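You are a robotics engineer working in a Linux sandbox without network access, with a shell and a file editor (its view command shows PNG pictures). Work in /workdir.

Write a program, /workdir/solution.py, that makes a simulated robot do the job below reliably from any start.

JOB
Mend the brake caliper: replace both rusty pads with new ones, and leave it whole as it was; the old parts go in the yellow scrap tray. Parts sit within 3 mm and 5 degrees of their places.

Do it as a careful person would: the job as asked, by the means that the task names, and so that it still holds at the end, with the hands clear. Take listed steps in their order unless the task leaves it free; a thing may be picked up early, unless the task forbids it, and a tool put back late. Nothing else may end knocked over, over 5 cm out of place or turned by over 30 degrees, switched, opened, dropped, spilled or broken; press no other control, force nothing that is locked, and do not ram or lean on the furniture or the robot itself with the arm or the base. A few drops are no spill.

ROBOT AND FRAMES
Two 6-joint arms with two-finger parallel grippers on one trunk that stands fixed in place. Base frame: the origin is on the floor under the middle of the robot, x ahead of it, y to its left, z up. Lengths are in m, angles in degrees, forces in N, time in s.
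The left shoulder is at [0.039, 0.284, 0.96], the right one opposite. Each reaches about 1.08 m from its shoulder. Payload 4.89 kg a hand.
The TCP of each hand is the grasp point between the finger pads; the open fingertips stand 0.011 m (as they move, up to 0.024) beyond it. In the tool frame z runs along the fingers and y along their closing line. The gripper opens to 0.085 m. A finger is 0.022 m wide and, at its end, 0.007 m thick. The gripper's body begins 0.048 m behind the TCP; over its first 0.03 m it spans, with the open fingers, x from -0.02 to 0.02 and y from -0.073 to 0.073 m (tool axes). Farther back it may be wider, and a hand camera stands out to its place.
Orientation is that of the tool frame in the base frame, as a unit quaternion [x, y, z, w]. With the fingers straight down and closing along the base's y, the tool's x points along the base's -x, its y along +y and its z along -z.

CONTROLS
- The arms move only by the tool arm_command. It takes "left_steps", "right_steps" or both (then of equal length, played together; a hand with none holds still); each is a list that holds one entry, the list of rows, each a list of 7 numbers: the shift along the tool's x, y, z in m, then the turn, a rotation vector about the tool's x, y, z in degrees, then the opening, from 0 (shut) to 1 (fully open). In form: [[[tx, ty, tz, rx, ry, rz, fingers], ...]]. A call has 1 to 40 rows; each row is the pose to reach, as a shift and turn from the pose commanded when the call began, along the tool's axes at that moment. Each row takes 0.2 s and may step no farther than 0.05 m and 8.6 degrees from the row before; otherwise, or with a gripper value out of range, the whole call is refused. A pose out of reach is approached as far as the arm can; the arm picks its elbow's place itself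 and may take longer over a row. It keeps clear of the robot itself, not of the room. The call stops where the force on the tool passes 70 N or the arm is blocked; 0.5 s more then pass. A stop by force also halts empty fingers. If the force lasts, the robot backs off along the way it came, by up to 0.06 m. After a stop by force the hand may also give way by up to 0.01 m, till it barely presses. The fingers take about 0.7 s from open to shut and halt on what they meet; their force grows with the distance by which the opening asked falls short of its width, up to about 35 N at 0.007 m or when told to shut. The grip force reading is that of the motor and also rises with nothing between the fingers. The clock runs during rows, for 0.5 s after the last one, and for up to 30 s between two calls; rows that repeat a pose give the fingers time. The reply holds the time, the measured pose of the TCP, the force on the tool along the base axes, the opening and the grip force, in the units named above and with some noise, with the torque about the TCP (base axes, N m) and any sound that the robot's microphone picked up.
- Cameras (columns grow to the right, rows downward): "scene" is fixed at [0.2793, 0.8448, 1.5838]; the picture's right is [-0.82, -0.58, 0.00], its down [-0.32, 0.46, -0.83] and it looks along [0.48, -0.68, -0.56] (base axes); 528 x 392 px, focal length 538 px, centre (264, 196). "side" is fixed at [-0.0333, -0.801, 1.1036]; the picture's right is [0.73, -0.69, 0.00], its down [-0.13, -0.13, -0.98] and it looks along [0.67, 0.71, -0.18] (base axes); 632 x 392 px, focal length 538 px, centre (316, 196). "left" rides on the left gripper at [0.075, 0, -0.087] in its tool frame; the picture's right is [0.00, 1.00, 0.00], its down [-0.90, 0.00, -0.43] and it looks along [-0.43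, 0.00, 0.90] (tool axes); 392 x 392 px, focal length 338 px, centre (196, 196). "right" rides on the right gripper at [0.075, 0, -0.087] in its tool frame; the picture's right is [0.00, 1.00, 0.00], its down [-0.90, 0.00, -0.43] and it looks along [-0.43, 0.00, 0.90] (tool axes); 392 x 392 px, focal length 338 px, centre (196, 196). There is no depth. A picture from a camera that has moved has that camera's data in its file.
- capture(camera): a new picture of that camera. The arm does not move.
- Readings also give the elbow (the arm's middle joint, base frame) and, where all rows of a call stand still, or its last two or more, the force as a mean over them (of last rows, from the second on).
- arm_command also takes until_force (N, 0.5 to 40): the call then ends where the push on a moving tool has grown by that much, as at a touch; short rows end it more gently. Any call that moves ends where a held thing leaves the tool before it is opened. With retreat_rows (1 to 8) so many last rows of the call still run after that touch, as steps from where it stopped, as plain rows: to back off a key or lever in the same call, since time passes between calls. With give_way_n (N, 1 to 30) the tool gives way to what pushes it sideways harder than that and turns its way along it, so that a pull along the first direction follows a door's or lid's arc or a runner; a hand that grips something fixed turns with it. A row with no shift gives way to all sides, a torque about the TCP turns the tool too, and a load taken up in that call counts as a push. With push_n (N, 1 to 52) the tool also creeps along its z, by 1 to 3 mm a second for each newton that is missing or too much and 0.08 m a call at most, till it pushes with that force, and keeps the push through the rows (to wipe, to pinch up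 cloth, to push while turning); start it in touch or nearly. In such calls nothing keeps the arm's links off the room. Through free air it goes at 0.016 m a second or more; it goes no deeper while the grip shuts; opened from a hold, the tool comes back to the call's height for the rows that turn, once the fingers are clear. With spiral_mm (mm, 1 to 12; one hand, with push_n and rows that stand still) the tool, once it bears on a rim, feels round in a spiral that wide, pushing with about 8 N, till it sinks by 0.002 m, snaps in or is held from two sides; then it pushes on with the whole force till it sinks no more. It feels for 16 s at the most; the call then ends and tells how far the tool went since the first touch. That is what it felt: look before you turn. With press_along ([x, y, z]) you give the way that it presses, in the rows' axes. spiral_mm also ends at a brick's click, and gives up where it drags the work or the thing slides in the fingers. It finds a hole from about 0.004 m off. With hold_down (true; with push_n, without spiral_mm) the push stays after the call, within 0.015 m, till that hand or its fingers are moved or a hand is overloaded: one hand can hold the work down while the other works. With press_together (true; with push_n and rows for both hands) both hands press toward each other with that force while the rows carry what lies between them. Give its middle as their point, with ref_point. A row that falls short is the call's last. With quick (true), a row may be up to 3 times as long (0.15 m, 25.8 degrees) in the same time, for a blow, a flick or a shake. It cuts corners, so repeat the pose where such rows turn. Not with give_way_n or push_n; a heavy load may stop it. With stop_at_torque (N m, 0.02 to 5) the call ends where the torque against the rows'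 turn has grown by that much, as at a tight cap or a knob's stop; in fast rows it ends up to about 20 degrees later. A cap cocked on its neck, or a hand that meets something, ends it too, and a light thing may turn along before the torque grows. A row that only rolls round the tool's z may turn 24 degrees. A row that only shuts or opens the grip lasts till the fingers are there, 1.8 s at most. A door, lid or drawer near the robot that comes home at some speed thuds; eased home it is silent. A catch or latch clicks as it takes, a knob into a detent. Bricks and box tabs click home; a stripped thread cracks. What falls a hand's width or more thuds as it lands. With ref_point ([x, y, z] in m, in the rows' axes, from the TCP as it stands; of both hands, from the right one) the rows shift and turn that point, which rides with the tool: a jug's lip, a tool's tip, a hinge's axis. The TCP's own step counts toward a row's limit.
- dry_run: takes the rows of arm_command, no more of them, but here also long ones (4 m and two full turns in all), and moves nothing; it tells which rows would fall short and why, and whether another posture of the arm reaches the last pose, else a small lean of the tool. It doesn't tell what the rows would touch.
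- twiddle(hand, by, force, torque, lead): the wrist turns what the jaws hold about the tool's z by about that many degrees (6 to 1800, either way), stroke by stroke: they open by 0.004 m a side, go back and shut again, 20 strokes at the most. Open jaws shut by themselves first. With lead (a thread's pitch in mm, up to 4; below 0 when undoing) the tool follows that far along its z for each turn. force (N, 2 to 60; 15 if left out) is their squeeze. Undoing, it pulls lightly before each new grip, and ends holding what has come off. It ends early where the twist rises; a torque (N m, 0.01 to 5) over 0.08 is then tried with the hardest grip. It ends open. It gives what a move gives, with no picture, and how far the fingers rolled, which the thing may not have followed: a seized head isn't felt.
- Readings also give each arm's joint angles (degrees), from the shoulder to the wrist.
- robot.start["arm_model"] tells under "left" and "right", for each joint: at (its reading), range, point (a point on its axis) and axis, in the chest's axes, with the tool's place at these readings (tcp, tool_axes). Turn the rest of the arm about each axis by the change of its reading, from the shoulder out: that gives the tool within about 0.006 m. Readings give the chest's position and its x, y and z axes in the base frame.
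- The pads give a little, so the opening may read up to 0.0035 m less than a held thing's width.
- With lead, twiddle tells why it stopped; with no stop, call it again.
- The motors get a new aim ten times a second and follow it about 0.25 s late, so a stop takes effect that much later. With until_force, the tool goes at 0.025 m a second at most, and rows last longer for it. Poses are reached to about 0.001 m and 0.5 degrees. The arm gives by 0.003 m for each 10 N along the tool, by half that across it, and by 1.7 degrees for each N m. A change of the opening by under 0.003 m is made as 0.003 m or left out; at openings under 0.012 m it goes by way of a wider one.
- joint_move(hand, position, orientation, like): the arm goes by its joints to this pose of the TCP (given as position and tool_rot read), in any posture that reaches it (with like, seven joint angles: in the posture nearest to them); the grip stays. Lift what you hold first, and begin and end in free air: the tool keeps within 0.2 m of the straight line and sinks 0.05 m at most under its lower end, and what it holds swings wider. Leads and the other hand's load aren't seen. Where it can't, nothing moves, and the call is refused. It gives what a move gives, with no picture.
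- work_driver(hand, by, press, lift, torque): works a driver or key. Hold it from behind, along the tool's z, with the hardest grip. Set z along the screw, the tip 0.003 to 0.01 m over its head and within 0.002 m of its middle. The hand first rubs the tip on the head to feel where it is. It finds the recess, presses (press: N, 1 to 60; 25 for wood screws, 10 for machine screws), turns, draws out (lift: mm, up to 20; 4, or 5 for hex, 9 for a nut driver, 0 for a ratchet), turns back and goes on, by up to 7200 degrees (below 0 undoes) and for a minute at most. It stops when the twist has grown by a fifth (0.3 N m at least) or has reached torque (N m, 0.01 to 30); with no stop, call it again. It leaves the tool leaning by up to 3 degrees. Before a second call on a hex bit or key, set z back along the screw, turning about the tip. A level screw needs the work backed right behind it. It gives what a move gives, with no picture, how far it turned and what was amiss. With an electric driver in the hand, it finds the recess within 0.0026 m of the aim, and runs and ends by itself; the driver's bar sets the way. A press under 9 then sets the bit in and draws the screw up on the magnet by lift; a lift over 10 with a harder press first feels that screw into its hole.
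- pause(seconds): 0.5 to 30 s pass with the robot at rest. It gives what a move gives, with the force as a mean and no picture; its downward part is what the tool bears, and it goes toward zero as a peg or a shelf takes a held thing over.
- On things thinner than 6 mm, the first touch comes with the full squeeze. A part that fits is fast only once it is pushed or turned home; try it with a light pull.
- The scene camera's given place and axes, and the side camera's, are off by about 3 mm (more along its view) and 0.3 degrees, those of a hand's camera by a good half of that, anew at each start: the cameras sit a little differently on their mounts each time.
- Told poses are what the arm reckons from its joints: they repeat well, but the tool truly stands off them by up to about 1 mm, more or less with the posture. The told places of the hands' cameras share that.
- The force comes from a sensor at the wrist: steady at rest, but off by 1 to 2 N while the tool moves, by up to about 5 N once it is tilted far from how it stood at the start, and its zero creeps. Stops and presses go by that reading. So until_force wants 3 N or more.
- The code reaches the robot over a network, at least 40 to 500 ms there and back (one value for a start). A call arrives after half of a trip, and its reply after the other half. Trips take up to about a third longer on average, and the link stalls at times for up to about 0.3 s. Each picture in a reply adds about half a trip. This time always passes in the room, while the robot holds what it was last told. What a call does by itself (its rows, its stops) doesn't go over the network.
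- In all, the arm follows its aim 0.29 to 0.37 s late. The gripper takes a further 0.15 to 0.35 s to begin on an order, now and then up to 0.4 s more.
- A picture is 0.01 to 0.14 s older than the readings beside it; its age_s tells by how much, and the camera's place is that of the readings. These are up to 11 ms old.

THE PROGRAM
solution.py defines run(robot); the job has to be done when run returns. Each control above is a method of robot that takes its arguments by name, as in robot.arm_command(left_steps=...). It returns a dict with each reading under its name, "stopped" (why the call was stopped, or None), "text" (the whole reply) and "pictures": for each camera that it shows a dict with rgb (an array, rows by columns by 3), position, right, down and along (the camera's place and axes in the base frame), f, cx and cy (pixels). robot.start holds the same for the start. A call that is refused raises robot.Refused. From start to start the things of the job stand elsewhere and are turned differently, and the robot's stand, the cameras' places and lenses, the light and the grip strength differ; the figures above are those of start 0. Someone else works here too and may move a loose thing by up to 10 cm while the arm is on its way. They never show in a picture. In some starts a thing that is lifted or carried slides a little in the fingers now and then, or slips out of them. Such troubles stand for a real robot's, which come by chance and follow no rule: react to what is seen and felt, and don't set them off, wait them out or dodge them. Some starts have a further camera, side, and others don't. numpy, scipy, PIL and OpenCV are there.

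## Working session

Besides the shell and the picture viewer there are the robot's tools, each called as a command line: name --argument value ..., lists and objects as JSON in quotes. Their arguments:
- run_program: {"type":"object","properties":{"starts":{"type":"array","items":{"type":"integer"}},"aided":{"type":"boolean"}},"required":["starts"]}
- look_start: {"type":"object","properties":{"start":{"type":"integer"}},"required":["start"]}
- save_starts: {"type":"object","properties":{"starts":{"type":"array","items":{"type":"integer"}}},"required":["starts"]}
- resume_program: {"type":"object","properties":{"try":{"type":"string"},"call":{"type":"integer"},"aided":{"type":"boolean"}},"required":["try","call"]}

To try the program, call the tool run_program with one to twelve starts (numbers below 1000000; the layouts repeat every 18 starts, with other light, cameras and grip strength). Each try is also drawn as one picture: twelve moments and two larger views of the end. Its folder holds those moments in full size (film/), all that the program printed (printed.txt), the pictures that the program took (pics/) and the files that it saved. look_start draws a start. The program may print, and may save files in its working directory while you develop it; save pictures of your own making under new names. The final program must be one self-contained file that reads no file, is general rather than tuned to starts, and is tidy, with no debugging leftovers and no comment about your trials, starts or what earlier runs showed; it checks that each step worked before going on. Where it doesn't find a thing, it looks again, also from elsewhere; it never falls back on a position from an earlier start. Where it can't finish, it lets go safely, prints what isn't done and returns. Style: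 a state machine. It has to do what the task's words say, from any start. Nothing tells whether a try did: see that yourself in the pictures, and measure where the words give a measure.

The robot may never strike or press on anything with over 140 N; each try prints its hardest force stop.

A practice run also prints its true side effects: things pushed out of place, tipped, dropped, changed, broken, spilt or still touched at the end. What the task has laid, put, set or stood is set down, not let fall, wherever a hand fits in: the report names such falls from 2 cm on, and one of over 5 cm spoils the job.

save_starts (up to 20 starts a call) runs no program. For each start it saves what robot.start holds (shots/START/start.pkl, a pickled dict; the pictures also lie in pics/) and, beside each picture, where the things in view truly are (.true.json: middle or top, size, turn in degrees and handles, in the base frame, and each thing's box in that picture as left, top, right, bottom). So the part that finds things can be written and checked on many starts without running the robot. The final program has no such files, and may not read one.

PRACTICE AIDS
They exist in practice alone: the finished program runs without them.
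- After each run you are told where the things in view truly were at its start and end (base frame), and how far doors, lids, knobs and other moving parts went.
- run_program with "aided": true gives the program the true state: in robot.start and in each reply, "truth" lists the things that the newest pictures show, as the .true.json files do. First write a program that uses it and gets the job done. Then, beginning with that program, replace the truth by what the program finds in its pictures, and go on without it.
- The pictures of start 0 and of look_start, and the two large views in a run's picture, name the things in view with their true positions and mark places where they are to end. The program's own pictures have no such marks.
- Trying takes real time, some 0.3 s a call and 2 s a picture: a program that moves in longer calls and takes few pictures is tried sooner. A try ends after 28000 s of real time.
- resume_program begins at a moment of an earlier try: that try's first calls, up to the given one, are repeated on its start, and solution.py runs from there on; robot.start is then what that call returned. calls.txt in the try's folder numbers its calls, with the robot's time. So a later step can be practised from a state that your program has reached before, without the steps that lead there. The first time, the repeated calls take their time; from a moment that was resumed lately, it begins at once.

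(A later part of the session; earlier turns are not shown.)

View /workdir/dev/v.png

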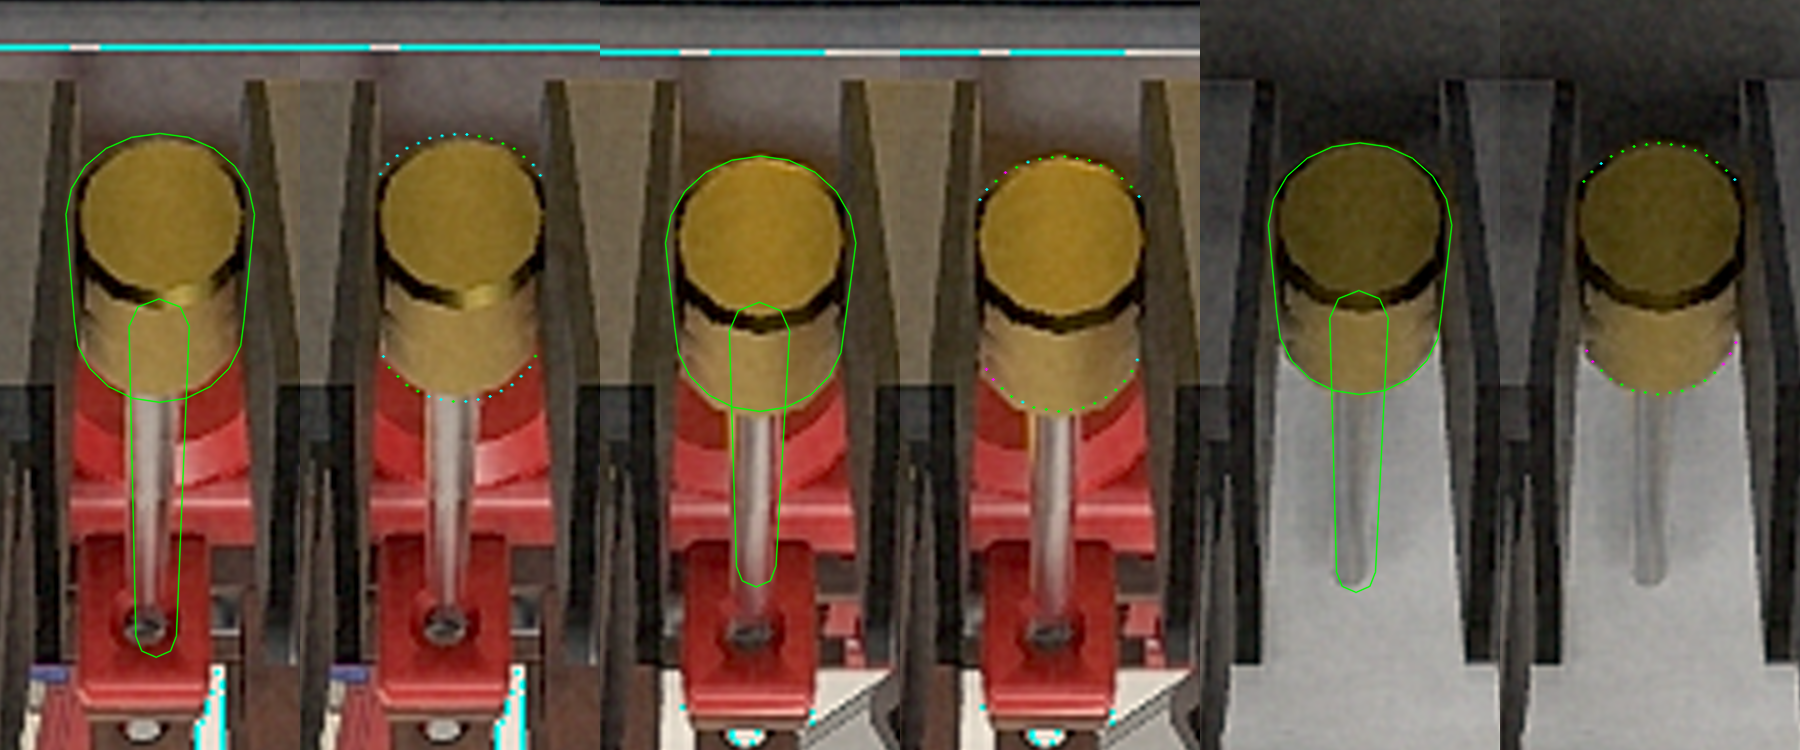

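```bash
cd /workdir && ls . dev dev/src runs && cat dev/build.sh && wc -l dev/src/* && cat dev/src/10_geometry.py dev/src/20_models.py
```

```text
.:
dev
pics
runs
shots
solution.py
start0

dev:
build.sh
calx.pkl
common.py
debug.py
e1.py
e2.py
e3.py
e4.py
e5.py
fitcal.py
fitfing.py
fitfing2.py
fitpad.py
fitrest.py
found.pkl
lib0.py
mont.py
reach.py
rect.py
sheet.py
sheet_left0.png
sheet_left1.png
sheet_right0.png
sheet_right1.png
sheet_scene0.png
sheet_scene1.png
sheet_side0.png
sheet_side1.png
src
t.py
tcol.py
tfind.py
tplan.py
tpoint.py
v.png
v1.png

dev/src:
10_geometry.py
20_models.py
30_vision.py
40_robot.py
45_hand.py
50_world.py
60_plan.py
70_eyes.py
80_job.py

runs:
002_start0
003_start0
004_start0
005_start0
006_start18
006_start19
006_start20
006_start21
006_start22
006_start23
006_start24
006_start25
006_start26
006_start27
006_start28
006_start29
007_start31
007_start32
007_start33
007_start40
007_start49
cd /workdir; if [ "$1" = final ]; then cat dev/src/*.py > solution.py; else cat dev/src/*.py dev/debug.py > solution.py; fi; python3 -c "import ast;ast.parse(open('solution.py').read())"; wc -l solution.py
  176 dev/src/10_geometry.py
   63 dev/src/20_models.py
  268 dev/src/30_vision.py
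   69 dev/src/40_robot.py
   52 dev/src/45_hand.py
  102 dev/src/50_world.py
  192 dev/src/60_plan.py
  105 dev/src/70_eyes.py
  277 dev/src/80_job.py
 1304 total
"""Change both pads of a brake caliper with a two-armed robot."""
import functools
import itertools

import cv2
import numpy as np
from scipy.spatial import ConvexHull
from scipy.spatial.distance import cdist
from scipy.spatial.transform import Rotation

MM = 1e-3
X, Y, Z = np.eye(3)
HANDS = ("right", "left")


# ---------------------------------------------------------------- poses (4 x 4, metres, degrees)

def unit(v):
    v = np.asarray(v, float)
    return v / (np.linalg.norm(v, axis=-1, keepdims=True) + 1e-12)


def frame(place=(0, 0, 0), axes=None):
    pose = np.eye(4)
    pose[:3, 3] = place
    if axes is not None:
        pose[:3, :3] = axes
    return pose


def shift(x=0.0, y=0.0, z=0.0):
    """A shift given in millimetres."""
    return frame(np.array([x, y, z]) * MM)


def turn(axis, degrees):
    return frame(axes=cv2.Rodrigues(unit(axis) * np.radians(degrees))[0])


def inverse(pose):
    return frame(-pose[:3, :3].T @ pose[:3, 3], pose[:3, :3].T)


def apply(pose, points):
    return np.asarray(points) @ pose[:3, :3].T + pose[:3, 3]


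def moved(pose, by):
    return frame(pose[:3, 3] + by, pose[:3, :3])


def raised(pose, mm):
    return moved(pose, Z * mm * MM)


def heading(v):
    return np.degrees(np.arctan2(v[1], v[0]))


def upright(place, yaw):
    return frame(place) @ turn(Z, yaw)


def rotation_vector(pose):
    return Rotation.from_matrix(pose[:3, :3]).as_rotvec(degrees=True)


def angle_between(a, b):
    return np.degrees(np.arccos(np.clip(unit(a) @ unit(b), -1, 1)))


def apart(a, b):
    """Distance (mm) and angle (degrees) between two poses."""
    return np.linalg.norm(a[:3, 3] - b[:3, 3]) / MM, np.linalg.norm(rotation_vector(inverse(a) @ b))


def route(waypoints, mm, degrees):
    """Poses along straight lines between waypoints, at most so far apart. The first is left out."""
    poses = []
    for a, b in zip(waypoints, waypoints[1:]):
        distance, angle = apart(a, b)
        count = int(max(distance / mm, angle / degrees)) + 1
        twist = rotation_vector(inverse(a) @ b)
        for share in np.arange(1, count + 1) / count:
            poses.append(moved(a, share * (b - a)[:3, 3]) @ turn(twist, share * angle))
    return poses


# ---------------------------------------------------------------- shapes (given in millimetres)

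class Solid:
    """A convex piece of one colour. Pieces that are not `exact` hide things but give no outline."""

    def __init__(self, colour, points, exact=True):
        points = np.asarray(points, float) * MM
        hull = ConvexHull(points)
        self.colour, self.exact = colour, exact
        self.points = points[hull.vertices]
        self.planes = hull.equations[np.unique(hull.equations.round(6), axis=0, return_index=True)[1]]
        self.low, self.high = self.points.min(0), self.points.max(0)
        self.centre = (self.low + self.high) / 2
        self.radius = np.linalg.norm(self.points - self.centre, axis=1).max()


def box(colour, xs, ys, zs, rounding=0.0, exact=True):
    low, high = np.sort(np.array([xs, ys, zs], float)).T
    signs = np.array(list(itertools.product((-1, 1), repeat=3)))
    corners = (low + high) / 2 + signs * ((high - low) / 2 - rounding)
    octant = unit([d for d in itertools.product((0, 1), repeat=3) if any(d)]) * rounding * 1.03
    return Solid(colour, (corners[:, None] + signs[:, None] * np.minimum(octant, rounding)).reshape(-1, 3), exact)


def lathe(colour, profile, y=0.0, z=0.0, sides=20, exact=True):
    """A round piece along x, from (x, radius) pairs."""
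    angles = np.arange(sides) * 2 * np.pi / sides
    return Solid(colour, [(x, y + r * np.cos(a), z + r * np.sin(a)) for x, r in profile for a in angles], exact)


def plate(colour, xs, half_outline, y=0.0, exact=True):
    """A flat piece across x, mirrored about y, from (half width, z) pairs."""
    return Solid(colour, [(x, y + s * w, z) for x in xs for s in (-1, 1) for w, z in half_outline], exact)


class Body:
    """Solids at a pose."""

    def __init__(self, solids, pose):
        self.solids, self.pose = solids, pose

    def at(self, pose):
        return Body(self.solids, pose)

    @property
    def place(self):
        return self.pose[:3, 3]


def cast(bodies, origin, rays):
    """Depth, in ray lengths, and colour of what each ray meets first."""
    depth, colour = np.full(len(rays), np.inf), np.full(len(rays), "", "U8")
    lengths = np.linalg.norm(rays, axis=1)
    for body in bodies:
        start, ways = apply(inverse(body.pose), origin), rays @ body.pose[:3, :3]
        for solid in body.solids:
            to = solid.centre - start
            reach = to @ to - solid.radius ** 2
            near = np.flatnonzero(ways @ to > np.sqrt(reach) * lengths) if reach > 0 else np.arange(len(rays))
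            if not len(near):
                continue
            slope = ways[near] @ solid.planes[:, :3].T
            slope[slope == 0] = 1e-12
            t = -(solid.planes[:, :3] @ start + solid.planes[:, 3]) / slope
            enter, leave = np.where(slope < 0, t, -np.inf).max(1), np.where(slope > 0, t, np.inf).min(1)
            hit = (enter < leave) & (enter > 0) & (enter < depth[near])
            depth[near[hit]], colour[near[hit]] = enter[hit], solid.colour
    return depth, colour


def clearance(balls, bodies, horizon=0.03):
    """The least gap between balls (x, y, z, radius) and bodies, `horizon` at the most."""
    least = horizon
    for body in bodies:
        low, high = np.array([s.low for s in body.solids]), np.array([s.high for s in body.solids])
        centres, radii = apply(inverse(body.pose), balls[:, :3]), balls[:, 3]
        near = np.maximum(low.min(0) - centres, centres - high.max(0)).max(1) - radii < least
        if not near.any():
            continue
        centres, radii = centres[near], radii[near]
        outside = np.maximum(low[:, None] - centres, centres - high[:, None])
        gaps = np.linalg.norm(np.maximum(outside, 0), axis=2) + np.minimum(outside.max(2), 0) - radii
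        for solid, gap in zip(body.solids, gaps):
            close = gap < least
            if close.any():
                faces = (centres[close] @ solid.planes[:, :3].T + solid.planes[:, 3]).max(1) - radii[close]
                least = min(least, np.maximum(gap[close], faces).min())
    return least


# ---------------------------------------------------------------- the things of the job (millimetres)

SIDES = (-1, 1)

# Caliper: the pins go in along x, z is up from the table.
CALIPER = [
    box("steel", (-75, 75), (-95, 95), (0, 9), exact=False),
    box("red", (-46, 46), (-70, 70), (22, 26), 1.9),
    box("pocket", (-31, 31), (-46, 46), (9, 26.5), exact=False),
    box("steel", (-10.5, 10.5), (-36, 36), (26, 65), exact=False),
    box("brass", (18, 27), (-61, -52), (66, 86), exact=False),
    *[box("red", (30 * s, 52 * s), (-62, 62), (25, 68), 4.5) for s in SIDES],
    *[box("red", (-40, 40), (45 * s, 70 * s), (25, 68), 4.5) for s in SIDES],
    *[box("red", (-18, 18), (37 * s, 46 * s), (26, 65), exact=False) for s in SIDES],
    *[lathe("red", [(45 * s, 20), (54.7 * s, 20), (59.7 * s, 16.7)], 24 * t, 46.7, 24) for s in SIDES for t in SIDES],
    *[box("red", (31 * s, 43 * s), (26 * t - 9, 26 * t + 9), (60, 89), 1.5) for s in SIDES for t in SIDES],
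]
PIN_SEATS = [shift(-53, 26 * s, 80) for s in SIDES]
PAD_SEATS = [shift(23.5, 0, 26) @ turn(Z, 180), shift(-23.5, 0, 26)]

# Pin: from the middle of its head, x towards its point.
PIN = [lathe("brass", [(-10, 6), (-9, 7), (9, 7), (10, 6)]), lathe("steel", [(10, 2.5), (97, 2.5), (102, 0.6)], sides=8)]
PIN_LYING = shift(z=7.4) @ turn(Y, 2.9)


def pad_solids(colour, lining):
    """A pad from the middle of its plate's foot: x towards the lining, z towards the tab."""
    return [plate(colour, (-2.4, 2.4), [(40.5, 0), (43, 3), (43, 46)]),
            plate(colour, (-2.4, 2.4), [(12, 40), (12, 79.3), (9.3, 82)]),
            *[plate(colour, (-2.4, 2.4), [(8.2, 40), (8.2, 62.7)], 26.2 * s) for s in SIDES],
            box("lining", (2.4, 2.5 + lining), (-36, 36), (4, 42))]


NEW_PAD, OLD_PAD = pad_solids("blue", 10), pad_solids("rust", 3)

RACK = [box("wood", (-57, 57), (-58, 58), (0, 6)), box("wood", (-22, 22), (-58, 58), (0, 24.5)),
        *[box("wood", (42 * s, 57 * s), (-58, 58), (0, 24.5)) for s in SIDES],
        *[box("wood", (-57, 57), (45 * s, 58 * s), (0, 24.5)) for s in SIDES]]
RACK_SEATS = [shift(37, 0, 6) @ turn(Z, 180), shift(-37, 0, 6)]

REST = [box("wood", (-50, 50), (-40, 40), (0, 4)),
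        box("wood", (-19.8, -13.3), (-40, 40), (0, 22)), box("wood", (33.4, 40), (-40, 40), (0, 22))]
REST_SEATS = [shift(-32.5, 20 * s, 21.5) for s in SIDES]

TRAY = [box("yellow", (-55, 55), (-118, 118), (0, 4)),
        *[Solid("yellow", [(x * s, y * t, z) for t in SIDES for x, y, z in
                           ((52, 116, 0), (55, 116, 0), (58, 122, 28), (62.5, 120, 28))]) for s in SIDES],
        *[Solid("yellow", [(x * t, y * s, z) for t in SIDES for x, y, z in
                           ((52, 115, 0), (52, 118, 0), (60, 121, 28), (58, 125.5, 28))]) for s in SIDES]]



def sheet(colour, ys, ups, lift=0):
    """A patch on the leaflet, a leaning card that faces -x."""
    return Solid(colour, [(0.448 * up - 97 - lift + x, y, 0.894 * up) for x in (0, 2) for y in ys for up in ups], False)


LEAFLET = [sheet("paper", (-210, 210), (0, 297)), box("paper", (-95, 97), (-210, 210), (0, 4), exact=False),
           sheet("red", (80, 157), (180, 206), 1), sheet("red", (37, 143), (60, 86), 1),
           sheet("red", (-83, -63), (40, 106), 1), sheet("red", (-157, -137), (40, 106), 1)]
TABLE = [box("table", (-2000, 2000), (-2000, 2000), (-60, 0), exact=False)]
```

```bash
cd /workdir && cat dev/src/30_vision.py dev/src/40_robot.py
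```

```text
# ---------------------------------------------------------------- pictures

def ramp(value, zero, one):
    return np.clip((value - zero) / (one - zero), 0, 1)


def likeness(rgb, colour):
    """How much each pixel looks like a colour, from 0 to 1. Yellow and brass look the same."""
    r, g, b = rgb[..., 0], rgb[..., 1], rgb[..., 2]
    reddish, yellowish = (r - g) / (r + g + 20), (g - b) / (g + b + 20)
    if colour == "red":
        return ramp(reddish - np.maximum(yellowish, 0), 0.18, 0.36)
    if colour == "blue":
        return ramp(yellowish, -0.08, -0.18) * ramp(reddish, 0.02, -0.04)
    if colour == "wood":
        return (ramp(yellowish, 0.06, 0.11) * ramp(yellowish, 0.32, 0.24) * ramp(reddish, 0.03, 0.07)
                * ramp(yellowish - reddish, -0.04, 0.0))
    if colour == "rust":
        return (ramp(reddish, 0.07, 0.12) * ramp(reddish, 0.4, 0.3) * ramp(yellowish, 0.015, 0.045)
                * ramp(yellowish - reddish, 0.01, -0.03))
    return ramp(yellowish, 0.2, 0.32) * ramp(reddish, 0.34, 0.24)


class View:
    """One picture with its camera. `robot` holds the parts of the robot that may hide things."""

    def __init__(self, picture, pose, robot=(), gains=1.0):
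        self.rgb = (np.asarray(picture["rgb"]) * gains).astype(np.float32)
        self.pose, self.robot = pose, list(robot)
        self.focal, self.middle = picture["f"], np.array([picture["cx"], picture["cy"]])
        self.size = np.array(self.rgb.shape[1::-1])
        self.origin = pose[:3, 3]
        self.maps = {}

    def project(self, points):
        local = apply(inverse(self.pose), points)
        return local[..., :2] / np.maximum(local[..., 2:], 1e-3) * self.focal + self.middle

    def rays(self, pixels):
        slopes = (np.asarray(pixels, float) - self.middle) / self.focal
        return np.concatenate([slopes, np.ones(slopes.shape[:-1] + (1,))], -1) @ self.pose[:3, :3].T

    def on_level(self, pixels, height):
        rays = self.rays(pixels)
        return self.origin + rays * (height - self.origin[2]) / np.minimum(rays[..., 2:], -1e-3)

    def covers(self, pixels, border=2):
        return ((pixels > border) & (pixels < self.size - border)).all(-1)

    def map(self, colour):
        if colour not in self.maps:
            self.maps[colour] = likeness(cv2.GaussianBlur(self.rgb, (0, 0), 0.7), colour).astype(np.float32)
        return self.maps[colour]

    @staticmethod
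    def sample(image, pixels):
        where = (pixels - 0.5).astype(np.float32)
        return cv2.remap(image, where[..., 0], where[..., 1], cv2.INTER_LINEAR, borderMode=cv2.BORDER_REPLICATE)


def white_balance(pictures):
    """Gains that make the greyish surroundings grey."""
    pixels = np.concatenate([np.asarray(p, float)[::4, ::4].reshape(-1, 3) for p in pictures])
    pixels = pixels[(pixels.min(1) > 45) & (pixels.max(1) < 245)]
    cast_colour = np.median(pixels / pixels.mean(1, keepdims=True), axis=0)
    return 1 / cast_colour


def camera_pose(picture):
    axes = np.column_stack([picture["right"], picture["down"], picture["along"]])
    return frame(picture["position"], Rotation.from_matrix(axes).as_matrix())


TINTS = ("red", "blue", "yellow", "brass", "wood", "rust")


def outline(view, body, others, spacing=2.5):
    """Visible points of a body's outline (its own frame), their normals and the colours on both sides."""
    to_camera = inverse(view.pose) @ body.pose
    found = []
    for solid in body.solids:
        depth = apply(to_camera, solid.points)[:, 2]
        if not solid.exact or depth.min() < 0.02:
            continue
        pixels = view.project(apply(body.pose, solid.points))
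        ring = cv2.convexHull(pixels.astype(np.float32), returnPoints=False).ravel()
        after = np.roll(ring, -1)
        sides = pixels[after] - pixels[ring]
        ends = np.cumsum(np.linalg.norm(sides, axis=1))
        along = np.arange(spacing / 2, min(ends[-1], 4000), spacing)
        k = np.searchsorted(ends, along)
        rest = (ends[k] - along) / np.linalg.norm(sides[k], axis=1)
        first, second = rest / depth[ring[k]], (1 - rest) / depth[after[k]]
        share = (first / (first + second))[:, None]
        normals = unit(sides[k][:, ::-1] * (1, -1))
        normals *= np.sign(((pixels[ring[k]] - pixels.mean(0)) * normals).sum(1, keepdims=True))
        found.append((share * solid.points[ring[k]] + (1 - share) * solid.points[after[k]], normals,
                      np.full(len(k), solid.colour, "U8")))
    if not found:
        return np.zeros((0, 3)), np.zeros((0, 2)), np.zeros(0, "U8"), np.zeros(0, "U8")
    points, normals, inside = (np.concatenate(column) for column in zip(*found))
    pixels = view.project(apply(body.pose, points))
    own_depth = apply(to_camera, points)[:, 2]
    keep = np.flatnonzero(view.covers(pixels, 4))
    outside = inside.copy()
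    for offset in (0.7, 3.0, -1.5):
        depth, colour = cast([body, *others, *view.robot], view.origin, view.rays(pixels[keep] + offset * normals[keep]))
        if offset > 0:
            outside[keep] = colour
            keep = keep[(colour != inside[keep]) & (depth > own_depth[keep] - 1.5 * MM)]
        else:
            keep = keep[colour == inside[keep]]
    keep = keep[np.isin(inside[keep], TINTS + ("rubber",)) | np.isin(outside[keep], TINTS)]
    return points[keep], normals[keep], inside[keep], outside[keep]


def find_edges(view, pixels, normals, inside, outside, reach):
    """How far along its normal each outline point finds its edge (pixels), and whether it does."""
    offsets = np.arange(-2 * reach - 5, 2 * reach + 6) / 2
    colours = view.sample(view.rgb, pixels[:, None] + offsets[:, None] * normals[:, None])
    member = np.zeros(colours.shape[:2])
    tinted = np.isin(inside, TINTS)
    rubber = inside == "rubber"
    for tint in TINTS:
        member[inside == tint] = likeness(colours[inside == tint], tint)
        behind = ~tinted & ~rubber & (outside == tint)
        member[behind] = 1 - likeness(colours[behind], tint)
    member[rubber] = -np.log(colours[rubber].mean(2) + 10) * 1.5
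    steps = np.lib.stride_tricks.sliding_window_view(member, 11, axis=1) @ np.array([1] * 5 + [0] + [-1] * 5) / 5
    best = (np.minimum(steps, 1 + 0.1 * steps) - 0.25 * np.abs(offsets[5:-5]) / reach).argmax(1)
    rows = np.arange(len(pixels))
    window = colours[rows[:, None], best[:, None] + np.arange(11)]
    window = np.where(rubber[:, None, None], window, window - window.mean(2, keepdims=True))
    inner, outer = window[:, :2].mean(1), window[:, -2:].mean(1)
    contrast = ((inner - outer) ** 2).sum(1)
    share = ((window[:, 2:9] - outer[:, None]) * (inner - outer)[:, None]).sum(2) / (contrast[:, None] + 1e-6)
    return offsets[5 + best] + (share.clip(0, 1).sum(1) - 3.5) / 2, (steps[rows, best] > 0.45) & (contrast > 60)


def nudge(pose, anchor, step):
    """A pose after a step (mm, degrees) along and about the axes of an anchor frame."""
    change = frame(step[:3] * MM, Rotation.from_rotvec(step[3:], degrees=True).as_matrix())
    return anchor @ change @ inverse(anchor) @ pose


def fit(body, views, others, freedom, anchor=None, reaches=(10, 6, 3, 2)):
    """Lay a body's outline on the edges in some views.

    `freedom` tells how far it may be off (mm, degrees) along and about the axes of `anchor`.
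    Returns the fitted body and the share of its outline that lies on edges.
    """
    anchor = body.pose if anchor is None else anchor
    freedom = np.asarray(freedom, float)
    free = np.flatnonzero(freedom)
    step, support, current = np.zeros(6), 0.0, body
    for reach in reaches:
        targets, count = [], 0
        for view in views:
            points, normals, inside, outside = outline(view, current, others)
            if len(points):
                pixels = view.project(apply(current.pose, points))
                offset, good = find_edges(view, pixels, normals, inside, outside, reach)
                targets.append((view, points[good], normals[good], ((pixels * normals).sum(1) + offset)[good]))
                count += len(points)
        if sum(len(t[1]) for t in targets) < 12:
            return current, 0.0

        def misses(trial):
            pose = nudge(body.pose, anchor, trial)
            return np.concatenate([(v.project(apply(pose, p)) * n).sum(1) - at for v, p, n, at in targets])

        for scale in np.geomspace(reach / 2, max(reach / 6, 0.5), 4):
            miss = misses(step)
            slopes = np.column_stack([(misses(step + 0.01 * e) - miss) / 0.01 for e in np.eye(6)[free]])
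            weighted = slopes.T / (1 + (miss / scale) ** 2) ** 2 / 4
            stiffness = 1 / freedom[free] ** 2
            step[free] -= np.linalg.solve(weighted @ slopes + np.diag(stiffness), weighted @ miss + stiffness * step[free])
        current = body.at(nudge(body.pose, anchor, step))
        support = (np.abs(misses(step)) < 1.2).sum() / count
    return current, support


def presence(body, views, others):
    """How much of a body's colour shows where it should (0 to 1), and in how many pixels it should."""
    corners = apply(body.pose, np.concatenate([s.points for s in body.solids if s.colour in TINTS]))
    shown = expected = 0.0
    for view in views:
        pixels = view.project(corners).clip(0, view.size)
        low, high = pixels.min(0), pixels.max(0)
        pitch = max(1.0, np.sqrt(np.prod(high - low) / 900))
        pixels = np.stack(np.meshgrid(*[np.arange(a, b, pitch) for a, b in zip(low, high)]), -1).reshape(-1, 2)
        depth, colour = cast([body], view.origin, view.rays(pixels))
        seen = depth < cast([*others, *view.robot], view.origin, view.rays(pixels))[0]
        for tint in np.intersect1d(colour[seen], TINTS):
            values = view.sample(view.map(tint), pixels[None, seen & (colour == tint)])
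            shown, expected = shown + values.sum() * pitch ** 2, expected + values.size * pitch ** 2
    return shown / max(expected, 1), expected


CELL, MARGIN = 0.005, 50
GROUND = np.stack(np.meshgrid(np.arange(0.35, 1.35, CELL), np.arange(-0.6, 0.6, CELL), [0.0], indexing="ij"), -1)[:, :, 0]


class Evidence:
    """Where, above the table, several views agree on a colour that no known thing accounts for."""

    def __init__(self, views, known):
        self.views, self.layers, self.scenery = views, {}, []
        for view in views:
            pixels = np.stack(np.meshgrid(*[np.arange(1.5, n, 3) for n in view.size]), -1)
            depth, colour = cast([*known, *view.robot], view.origin, view.rays(pixels.reshape(-1, 2)))
            self.scenery.append((np.minimum(depth, 9).reshape(pixels.shape[:2]), colour.reshape(pixels.shape[:2])))

    def layer(self, colour, height):
        key = colour, round(height / CELL)
        if key not in self.layers:
            points, votes, voters = GROUND + Z * key[1] * CELL, 0.0, 0.4
            for view, (depth, known) in zip(self.views, self.scenery):
                pixels = view.project(points)
                alike = np.isin(known, (colour, *LOOKALIKES.get(colour, ())))
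                taken = cv2.dilate(alike.astype(np.float32), np.ones((3, 3)))
                seen = view.covers(pixels) * (view.sample(depth.astype(np.float32), pixels / 3)
                                              > (points - view.origin) @ view.pose[:3, 2] - 0.01)
                seen = seen * (1 - view.sample(taken, pixels / 3))
                votes, voters = votes + seen * view.sample(view.map(colour), pixels), voters + seen
            self.layers[key] = np.pad((votes / voters).astype(np.float32), MARGIN)
        return self.layers[key]

    def candidates(self, body, yaws, count):
        """The likeliest poses for a body, given as it stands at x = y = 0, once it is turned and shifted."""
        probes = []
        for tint in sorted({s.colour for s in body.solids} & set(TINTS)):
            solids = [s for s in body.solids if s.colour == tint]
            points = np.concatenate([s.centre + 0.8 * (s.points - s.centre) for s in solids])
            points = spread(apply(body.pose, points), 24)
            middle = points.mean(0)
            around = spread(points, 8) - middle
            around = middle + around + unit(around * (1, 1, 0)) * 0.025
            probes += [(tint, p, 1 / len(points)) for p in points] + [(tint, p, -0.4 / len(around)) for p in around]
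        rows, columns = GROUND.shape[:2]
        scores = np.zeros((len(yaws), rows, columns), np.float32)
        for score, yaw in zip(scores, yaws):
            spin = turn(Z, yaw)[:2, :2]
            for tint, point, weight in probes:
                i, j = MARGIN + np.rint(spin @ point[:2] / CELL).astype(int)
                score += weight * self.layer(tint, point[2])[i:i + rows, j:j + columns]
        found = []
        for _ in range(count):
            k, i, j = np.unravel_index(scores.argmax(), scores.shape)
            found.append((scores[k, i, j], upright(GROUND[i, j], yaws[k]) @ body.pose))
            alike = np.abs((np.asarray(yaws) - yaws[k] + 180) % 360 - 180) < 35
            scores[alike, max(0, i - 5):i + 6, max(0, j - 5):j + 6] = -1
        return found


LOOKALIKES = {"brass": ("yellow", "wood"), "rust": ("red", "wood"), "wood": ("yellow", "brass")}


def spread(points, count):
    """Some of the points, far from each other."""
    chosen = [0]
    distance = np.full(len(points), np.inf)
    while len(chosen) < min(count, len(points)):
        distance = np.minimum(distance, np.linalg.norm(points - points[chosen[-1]], axis=1))
        chosen.append(distance.argmax())
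    return points[chosen]


# ---------------------------------------------------------------- the robot's shape and reach

WIDEST = 85.2
UPPER_ARM, FOREARM, ARM_OFFSET, WRIST_OFFSET, WRIST_TO_TCP = 0.425, 0.392, 0.134, 0.1, 0.242
STRETCH = 0.806
FINGERS_DOWN = turn(Y, 180)


def fingertip(gap):
    """How far the fingertips stand beyond the TCP (mm) at an opening (mm)."""
    return np.interp(gap, (0, 24, 40, 55, 70, WIDEST), (24.3, 24.2, 23.0, 20.6, 16.8, 11.0))


def fingers(gap, exact=False):
    """The fingers as a hand camera sees them."""
    tip, half = fingertip(gap), gap / 2
    face = [(t * w, tip - back) for t in SIDES for w, back in ((8.3, 0), (10.9, 3.4), (10.9, 37.2))]
    return [solid for s in SIDES for solid in (
        Solid("rubber", [(x, s * y, z) for x, z in face for y in (half, half + 1.5)], exact),
        Solid("rubber", [(x, s * y, z) for x, z in face for y in (half + 1.5, half + 7.5)], False),
        Solid("rubber", [(t * x, s * (half + y), tip - back) for t in SIDES for x, y, back in
                         ((8, 7, 8), (12, 15, 25), (16, 1, 37), (20, 28, 45), (22, 1, 62), (22, 62 - half / 2, 95))], False))]


def beads(first, last, count):
    first = np.asarray(first, float)
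    return first + np.outer(np.arange(count) / (count - 1), last - first)


@functools.lru_cache(maxsize=None)
def hand_balls(gap):
    """Balls (x, y, z, radius) that cover the gripper and its camera, in the tool's frame."""
    tip, half = fingertip(gap), gap / 2
    balls = [[(0, 0, -90, 38), (0, 0, -120, 40), (0, 0, -150, 42)], beads((35, 0, -125, 14), (85, 0, -105, 14), 4),
             [(84, -8, -103, 22), (84, 8, -103, 22), (-42, 0, -112, 20)]]
    for s in SIDES:
        balls += [beads((x, s * (half + 3.5), tip - 3.5, 3.5), (x, s * (half + 3.5), tip - 34, 3.5), 6) for x in (-7.4, 0, 7.4)]
        balls += [[(x, s * (half + y), tip - 2, 2) for x in (-9, 9) for y in (2, 5)]]
        for x in (-6, 6):
            balls += [beads((x, s * (half + 7), tip - 17, 5), (x, s * (half + 12), tip - 46, 10), 4),
                      beads((x, s * (half + 20), tip - 52, 11), (x, s * (52 + gap / 9), -78, 13), 4),
                      beads((1.4 * x, s * (half + 10), tip - 54, 11), (1.4 * x, s * 15, -75, 12), 3)]
    return np.concatenate(balls) * MM


def placed(balls, pose):
    return np.column_stack([apply(pose, balls[:, :3]), balls[:, 3]])


def posture(base, pose):
    """The stretch of an arm (m), the roll of its wrist (degrees) and balls that cover it."""
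    inward = -np.sign(base[1])
    wrist = pose[:3, 3] - WRIST_TO_TCP * pose[:3, 2]
    to = wrist - base
    bearing = np.arctan2(to[1], to[0]) - inward * np.arcsin(min(1, ARM_OFFSET / np.hypot(to[0], to[1])))
    ahead, across = np.array([[np.cos(bearing), np.sin(bearing), 0], [-np.sin(bearing), np.cos(bearing), 0]])
    link = unit(np.cross(pose[:3, 2], across))
    offset = inward * ARM_OFFSET * across
    end = wrist - WRIST_OFFSET * link - offset
    stretch = np.linalg.norm(end - base)
    roll = np.degrees(np.arctan2(pose[:3, 1] @ link, -pose[:3, 0] @ link))
    rise = np.arctan2(end[2] - base[2], (end - base) @ ahead) + np.arccos(
        np.clip((UPPER_ARM ** 2 + stretch ** 2 - FOREARM ** 2) / (2 * UPPER_ARM * stretch), -1, 1))
    elbow = base + UPPER_ARM * (np.cos(rise) * ahead + np.sin(rise) * Z)
    links = [(base + offset, elbow + offset, 0.062, 6), (elbow, end, 0.047, 10), (end - 0.2 * offset, end + offset, 0.046, 4),
             (end + offset - 0.025 * link, wrist, 0.046, 4), (wrist - 0.025 * pose[:3, 2], wrist + 0.07 * pose[:3, 2], 0.045, 3)]
    return stretch, roll, np.concatenate([beads((*a, r), (*b, r), n) for a, b, r, n in links])
```

```bash
cd /workdir && cat dev/src/45_hand.py dev/src/50_world.py dev/src/60_plan.py
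```

```text
class Hand:
    """One arm with its gripper and camera. The camera's true place is taken from where it sees the fingers."""

    def __init__(self, robot, readings, name):
        self.robot, self.readings, self.name = robot, readings, name
        chest = frame(readings["chest position"], np.transpose(readings["chest axes"]))
        self.base = apply(chest, readings["arm_model"][name]["point"][0])
        self.side = np.sign(self.base[1])
        self.home = frame(self.base + (0.39, -0.04 * self.side, 0.16)) @ FINGERS_DOWN
        self.opening = self.gap
        picture = readings["pictures"][name]
        self.first_pictures = [picture["rgb"]]
        self.told_mount = inverse(self.pose) @ camera_pose(picture)
        seen, support = fit(Body(fingers(self.gap, exact=True), np.eye(4)), [View(picture, self.told_mount)], [],
                            (2, 2, 2, 0.2, 0.2, 0.2), self.told_mount, (12, 6, 3, 2))
        self.mount = inverse(seen.pose) @ self.told_mount if support > 0.4 else self.told_mount

    @property
    def pose(self):
        axes = Rotation.from_quat(self.readings[self.name + "_tool_rot"]).as_matrix()
        return frame(self.readings[self.name + "_position"], axes)

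    @property
    def gap(self):
        return self.readings[self.name + "_finger_gap"] / MM

    @property
    def force(self):
        return np.array(self.readings[self.name + "_wrist_force"])

    def move(self, *waypoints, step=40, opening=None, settle=2, **options):
        """Go straight from pose to pose in rows of `step` mm. Tells why the robot stopped, if it did."""
        self.opening = self.opening if opening is None else opening
        start = self.pose
        poses = route([start, *waypoints], step, min(8.0, step / 4 + 1))
        poses += [poses[-1] if poses else start] * settle
        for first in range(0, len(poses), 40):
            shifts = [inverse(start) @ pose for pose in poses[first:first + 40]]
            rows = [[*map(float, s[:3, 3]), *map(float, rotation_vector(s)), min(1.0, self.opening / 85)] for s in shifts]
            self.readings.update(self.robot.arm_command(**{self.name + "_steps": [rows]}, **options))
            if self.readings["stopped"]:
                return self.readings["stopped"]
            start = start @ shifts[-1]
        return None

    def look(self):
        picture = self.robot.capture(camera=self.name)["pictures"][self.name]
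        tool = camera_pose(picture) @ inverse(self.told_mount)
        self.first_pictures = [*self.first_pictures, picture["rgb"]][:3]
        return View(picture, tool @ self.mount, [Body(fingers(self.gap), tool)], white_balance(self.first_pictures))


# ---------------------------------------------------------------- what is where

class Thing(Body):
    """A body that rides on a host (another thing or a hand), or stands alone. Without an offset it is lost."""

    def __init__(self, name, solids):
        self.name, self.solids, self.host, self.offset = name, solids, None, None

    @property
    def pose(self):
        return self.offset if self.host is None else self.host.pose @ self.offset

    @property
    def known(self):
        return self.offset is not None and (not isinstance(self.host, Thing) or self.host.known)

    def put(self, pose, host=None):
        self.host, self.offset = host, pose if host is None else inverse(host.pose) @ pose

    def lose(self):
        self.host = self.offset = None


class Pin(Thing):
    width, opening, middle = 14, 28, shift(20)
    balls = np.concatenate([beads((-4, 0, 0, 7), (4, 0, 0, 7), 2), beads((14, 0, 0, 3), (99, 0, 0, 3), 12)]) * MM

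    def play(self, world):
        """How far it may be off where it rests."""
        return {world.caliper: (3, 0.4, 0.4, 0, 0, 0), world.rest: (3, 1.5, 1, 0, 0.5, 1)}.get(self.host, (5, 5, 1, 0, 0, 8))


class Pad(Thing):
    width, opening, middle = 24, 38, shift(z=35)
    balls = np.array([(3, y, z, 8) for y in np.linspace(-35, 35, 7) for z in (8, 23, 38)]
                     + [(0, y, 57, 6) for y in (-29, 0, 29)] + [(0, y, 76, 6) for y in (-6, 6)]) * MM

    @property
    def stances(self):
        """Lying on its back and on its lining."""
        return [frame(Z * height) @ turn(Y, angle) @ inverse(self.middle)
                for height, angle in ((0.0025, -90), (self.solids[-1].high[0], 90))]

    def play(self, world):
        """How far it may be off where it rests."""
        return {world.caliper: (1.5, 1.5, 2, 1, 2, 1), world.rack: (3, 3, 2, 0.5, 2, 2)}.get(self.host, (2, 8, 8, 8, 2, 2))


class World:
    def __init__(self):
        self.table = Body(TABLE, shift(z=740))
        self.caliper, self.tray, self.rack = Thing("caliper", CALIPER), Thing("tray", TRAY), Thing("pad rack", RACK)
        self.leaflet, self.rest = Thing("leaflet", LEAFLET), Thing("pin rest", REST)
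        self.fixtures = [self.caliper, self.tray, self.rack, self.leaflet, self.rest]
        self.pins = [Pin("pin", PIN) for _ in PIN_SEATS]
        self.old_pads = [Pad("rusty pad", OLD_PAD) for _ in PAD_SEATS]
        self.new_pads = [Pad("new pad", NEW_PAD) for _ in RACK_SEATS]
        self.parts = self.pins + self.old_pads + self.new_pads
        for parts, host, seats in ((self.pins, self.caliper, PIN_SEATS), (self.old_pads, self.caliper, PAD_SEATS),
                                   (self.new_pads, self.rack, RACK_SEATS)):
            for part, seat in zip(parts, seats):
                part.host, part.offset = host, seat

    def things(self, *without):
        return [t for t in self.fixtures + self.parts if t.known and t not in without]

    def riders(self, host):
        return [part for part in self.parts if part.host is host]

    def free(self, host, seats):
        """The poses of those seats of a thing that no part takes up."""
        return [host.pose @ seat for seat in seats
                if all(apart(seat, part.offset)[0] > 15 for part in self.riders(host))] if host.known else []

    def assembly(self, thing):
        """A thing's solids with those of the parts that sit in it."""
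        return thing.solids + [Solid(s.colour, apply(part.offset, s.points) / MM, s.exact)
                               for part in self.riders(thing) for s in part.solids]

    def seated(self, part):
        """Whether a part sits in the caliper as it should."""
        if part.host is not self.caliper:
            return False
        if isinstance(part, Pin):
            return part.offset[0, 3] > PIN_SEATS[0][0, 3] - 1.5 * MM
        return any(distance < 2.8 and angle < 4.5 for distance, angle in
                   (apart(seat @ part.middle, part.offset @ part.middle) for seat in PAD_SEATS))

    def in_tray(self, pose):
        return (np.abs(apply(inverse(self.tray.pose), pose[:3, 3]) / MM - (0, 0, 10)) < (55, 118, 25)).all()

    def dropped(self, pin):
        """How a pin will lie once it is let go just over the table."""
        return upright((*pin.place[:2], self.table.place[2]), heading(pin.pose[:, 0])) @ PIN_LYING

    def laid(self, pad, leaning):
        """How a pad that leans with its foot on the tray's floor will lie."""
        stance = pad.stances[int(leaning[2, 0] < 0)]
        place = upright((*leaning[:2, 3], self.tray.place[2] + 0.004), heading(leaning[:, 2]) - heading(stance[:, 2]))
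        return place @ moved(stance, stance[:3, 2] * pad.middle[2, 3])


# ---------------------------------------------------------------- choosing grips, places and paths

def tool_pose(tip, tilt, gap):
    """The tool with its fingertips at `tip` (mm), pointing down and by `tilt` towards x."""
    return shift(*tip) @ turn(Y, -tilt) @ FINGERS_DOWN @ shift(z=-fingertip(gap))


def pin_grips():
    """(cost, tool pose in the pin's frame): on the head, so that the camera sees the point."""
    return [(abs(tilt - 30) / 30 + (7 - depth) / 8, tool_pose((-2.5, 0, -depth), tilt, Pin.width))
            for tilt in (20, 25, 30, 37, 45) for depth in (7, 5, 3, 1, -0.5)]


def pad_grips():
    """(cost, tool pose in the pad's frame): on the edges of the tab, just above the ears."""
    return [(abs(tilt - 25) / 40, turn(Z, side) @ tool_pose(
        (5 * np.sin(np.radians(2 * tilt)), 0, 64.7 + 11 * abs(np.sin(np.radians(tilt)))), tilt, Pad.width))
        for side in (0, 180) for tilt in (-15, 0, 12, 20, 28, 35, 42, 48, 54)]


def backed(tool, mm=30):
    """Where the tool waits before it goes in to grip."""
    return raised(tool @ shift(z=-mm), mm / 2)


class Way:
    """Poses that a part goes through, from where it rests to the free air. They go along with their host."""

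    def __init__(self, cost, *poses, host=None):
        self.cost, self.host = cost, host
        self.offsets = np.array(poses) if host is None else inverse(host.pose) @ np.array(poses)

    @property
    def poses(self):
        return self.offsets if self.host is None else self.host.pose @ self.offsets


def lifts(pose, mm, host=None, cost=0.0):
    return Way(cost, pose, raised(pose, mm), host=host)


def rolled(way, rolls=(0, -10, 10, -20, 20, -30, 30, -40, 40)):
    """The same way for a round part, gripped from further to either side."""
    return [Way(way.cost + (abs(roll) / 25) ** 2, *[pose @ turn(X, roll) for pose in way.poses], host=way.host) for roll in rolls]


class Planner:
    def __init__(self, world, hands):
        self.world, self.hands = world, hands

    def other(self, hand):
        return next(h for h in self.hands if h is not hand)

    @staticmethod
    def arm_balls(hand, tool, gap):
        return np.concatenate([posture(hand.base, tool)[2], placed(hand_balls(round(gap)), tool)])

    def room(self, hand, tool, gap, without=(), load=None, rival=None):
        """The least room (mm) that an arm and its load have at a pose; less than 0 where it can't be."""
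        stretch, roll, arm = posture(hand.base, tool)
        if stretch > STRETCH or abs(roll) > 168:
            return -np.inf
        bodies = [self.world.table, *self.world.things(*without)]
        balls = placed(hand_balls(round(gap)), tool)
        balls[balls[:, 3] > 0.015, 3] += 0.004
        balls = np.concatenate([balls, arm + (0, 0, 0, 0.012)] + ([] if load is None else [placed(load.balls, tool @ load.offset)]))
        least = clearance(balls, bodies)
        if rival is not None:
            least = min(least, (cdist(balls[:, :3], rival[:, :3]) - balls[:, 3:] - rival[:, 3]).min() - 0.012)
        return least / MM

    def strain(self, hand, tools, gap, without=(), rival=None, needed=0.8):
        """How awkward some tool poses are: infinite if one is out of reach or touches something."""
        postures = [posture(hand.base, tool) for tool in tools]
        stretch, roll = max(p[0] for p in postures), max(abs(p[1]) for p in postures)
        if stretch > STRETCH or roll > 168:
            return np.inf
        least = 5.0
        for tool in tools:
            least = min(least, self.room(hand, tool, gap, without, rival=rival))
            if least < needed:
                return np.inf
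        return max(0, stretch - 0.775) * 25 + max(0, roll - 90) / 80 + max(0, 2.5 - least) / 3

    def best_way(self, hand, part, grip, ways, limit=np.inf, needed=0.8):
        """The cheapest of some ways for a part in a given grip: (cost, way)."""
        best = limit, None
        for way in sorted(ways, key=lambda w: w.cost):
            if way.cost >= best[0]:
                break
            tools = [pose @ grip for pose in way.poses]
            cost = way.cost + self.strain(hand, [*tools, backed(tools[0])], part.opening, (part,), needed=needed)
            if cost < best[0]:
                best = cost, way
        return best

    def transfer(self, part, grips, sources, targets, hands=None):
        """The best (hand, grip, source, target) to take a part one way and put it down another, or None."""
        best, choice = np.inf, None
        for (cost, grip), hand in itertools.product(sorted(grips, key=lambda g: g[0]), hands or self.hands):
            taking, source = self.best_way(hand, part, grip, sources, best - cost)
            if source:
                putting, target = self.best_way(hand, part, grip, targets, best - cost - taking)
                if target:
                    best, choice = cost + taking + putting, (hand, grip, source, target)
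        return choice

    def drawing(self, seat):
        return rolled(Way(0, seat, seat @ shift(-60), seat @ shift(-118), host=self.world.caliper))

    def berths(self, pin):
        """Where a pin can be laid: on the rest, or on the table amid the things that stand on it."""
        world = self.world
        ways = [w for seat in world.free(world.rest, REST_SEATS) for w in rolled(lifts(seat, 70, world.rest), (0, -12, 12))]
        others = world.things(pin)
        ground = ConvexHull(np.concatenate([apply(t.pose, s.points)[:, :2] for t in others if t in world.fixtures for s in t.solids]))
        for x, y in itertools.product(*[np.arange(a, b, 0.03) for a, b in zip(ground.min_bound, ground.max_bound)]):
            for yaw in range(-90, 121, 30):
                pose = upright((x, y, world.table.place[2]), yaw) @ PIN_LYING
                balls = placed(pin.balls, pose)
                if (balls[:, :2] @ ground.equations[:, :2].T + ground.equations[:, 2]).max() < -0.01 and clearance(balls, others) > 0.025:
                    cost = 3 + 5 * np.linalg.norm(pose[:3, 3] - world.caliper.place)
                    ways += [lifts(raised(pose, mm), 60, None, cost + mm / 6) for mm in (0, 3, 6)]
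        return ways

    def scrap_places(self, pad):
        """Ways to lay a pad in the tray: its foot on the floor, leaning first by much and then by little."""
        tray, ways = self.world.tray, []
        for y, yaw, face, lean in itertools.product((-62, -48, 0, 48, 62), (0, 90, 180, 270), (0, 180), (15, 30, 45, 60)):
            foot = tray.pose @ shift(0, y, 7) @ turn(Z, yaw) @ shift(-41)
            flat, steep = (foot @ turn(Y, 90 - angle) @ turn(Z, face) for angle in (13, lean))
            crowd = clearance(placed(pad.balls, flat), [p for p in self.world.riders(tray) if p is not pad], 0.005)
            hinge = shift(z=72)
            low = moved(steep, (flat @ hinge - steep @ hinge)[:3, 3])
            ways.append(Way(lean / 40 + (y == 0) + 3 * (crowd < 0.003), low, steep, raised(steep, 70), host=tray))
        return ways

    def hold(self, hand, worker, tools, gap):
        """The best pose for shut fingertips to press the caliper down while the other hand goes through `tools`."""
        rival = np.concatenate([self.arm_balls(worker, tool, gap) for tool in tools])
        caliper, best, choice = self.world.caliper, np.inf, None
        spots = [(x, 57.5 * s, 68) for s in SIDES for x in (0, -22, 22)] + [(x, 85 * s, 9) for s in SIDES for x in (0, -45)]
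        for spot, swing, tilt, spin in itertools.product(spots, range(-60, 61, 20), (15, 28, 38, 46, 54), (0, 90, -90, 180)):
            place = apply(caliper.pose, np.array(spot) * MM)
            cost = abs(spot[0]) / 100 + abs(tilt - 28) / 60 + abs(swing) / 150 + abs(spin) / 400 + (spot[2] < 20) / 2
            if cost >= best:
                continue
            tool = upright(place, heading(place - hand.base) + swing) @ tool_pose((0, 0, 0), tilt, 0) @ turn(Z, spin)
            balls = placed(hand_balls(0), tool)
            lowest = balls[(balls[:, 2] - balls[:, 3]).argmin()]
            tool = moved(tool, place - lowest[:3] + Z * lowest[3])
            if self.strain(hand, [raised(tool, 45)], 0) < np.inf:
                room = self.room(hand, raised(tool, 6), 0), self.room(hand, raised(tool, 25), 0, rival=rival)
                cost += self.strain(hand, [raised(tool, 6)], 0, rival=rival) + max(0, 15 - room[1]) / 10
                if room[0] > 5 and cost < best:
                    best, choice = cost, tool
        return choice

    @staticmethod
    def within_reach(hand, tool):
        inward = unit((hand.base - tool[:3, 3]) * (1, 1, 0))
        for _ in range(20):
            if posture(hand.base, tool)[0] > STRETCH - 0.005:
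                tool = moved(tool, inward * 0.01)
        return tool

    def path(self, hand, goal, gap):
        """Waypoints from where the hand is to a goal, as low as is safe, or None."""
        load, other = next(iter(self.world.riders(hand)), None), self.other(hand)
        rival = self.arm_balls(other, other.pose, other.gap)
        start = hand.pose

        def room(tool):
            return self.room(hand, tool, gap, (load,), load, rival)

        def clear(waypoints):
            poses = route([start, *waypoints], 15, 7)
            rolls = [posture(hand.base, pose)[1] for pose in poses]
            return np.abs(np.diff(rolls, prepend=rolls[0])).max() < 40 and all(
                room(pose) > min(15, *[least + apart(pose, end)[0] / 5 for end, least in ends]) for pose in poses)

        ends = [(pose, max(room(pose), -10) - 1.5) for pose in (start, goal)]
        middle = upright((start[:3, 3] + goal[:3, 3]) / 2, 0)
        middle = upright(middle[:3, 3], heading(middle[:3, 3] - hand.base)) @ turn(Y, -20) @ FINGERS_DOWN
        for by_way_of, lift in itertools.product(((), (middle,), (hand.home,)), (0, 30, 60, 100, 150, 220, 300)):
            level = max(start[2, 3], goal[2, 3]) / MM + lift
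            over = [self.within_reach(hand, raised(pose, max(0, level - pose[2, 3] / MM))) for pose in (start, *by_way_of, goal)]
            if clear([*over, goal]):
                return [*over, goal]
        return None
```

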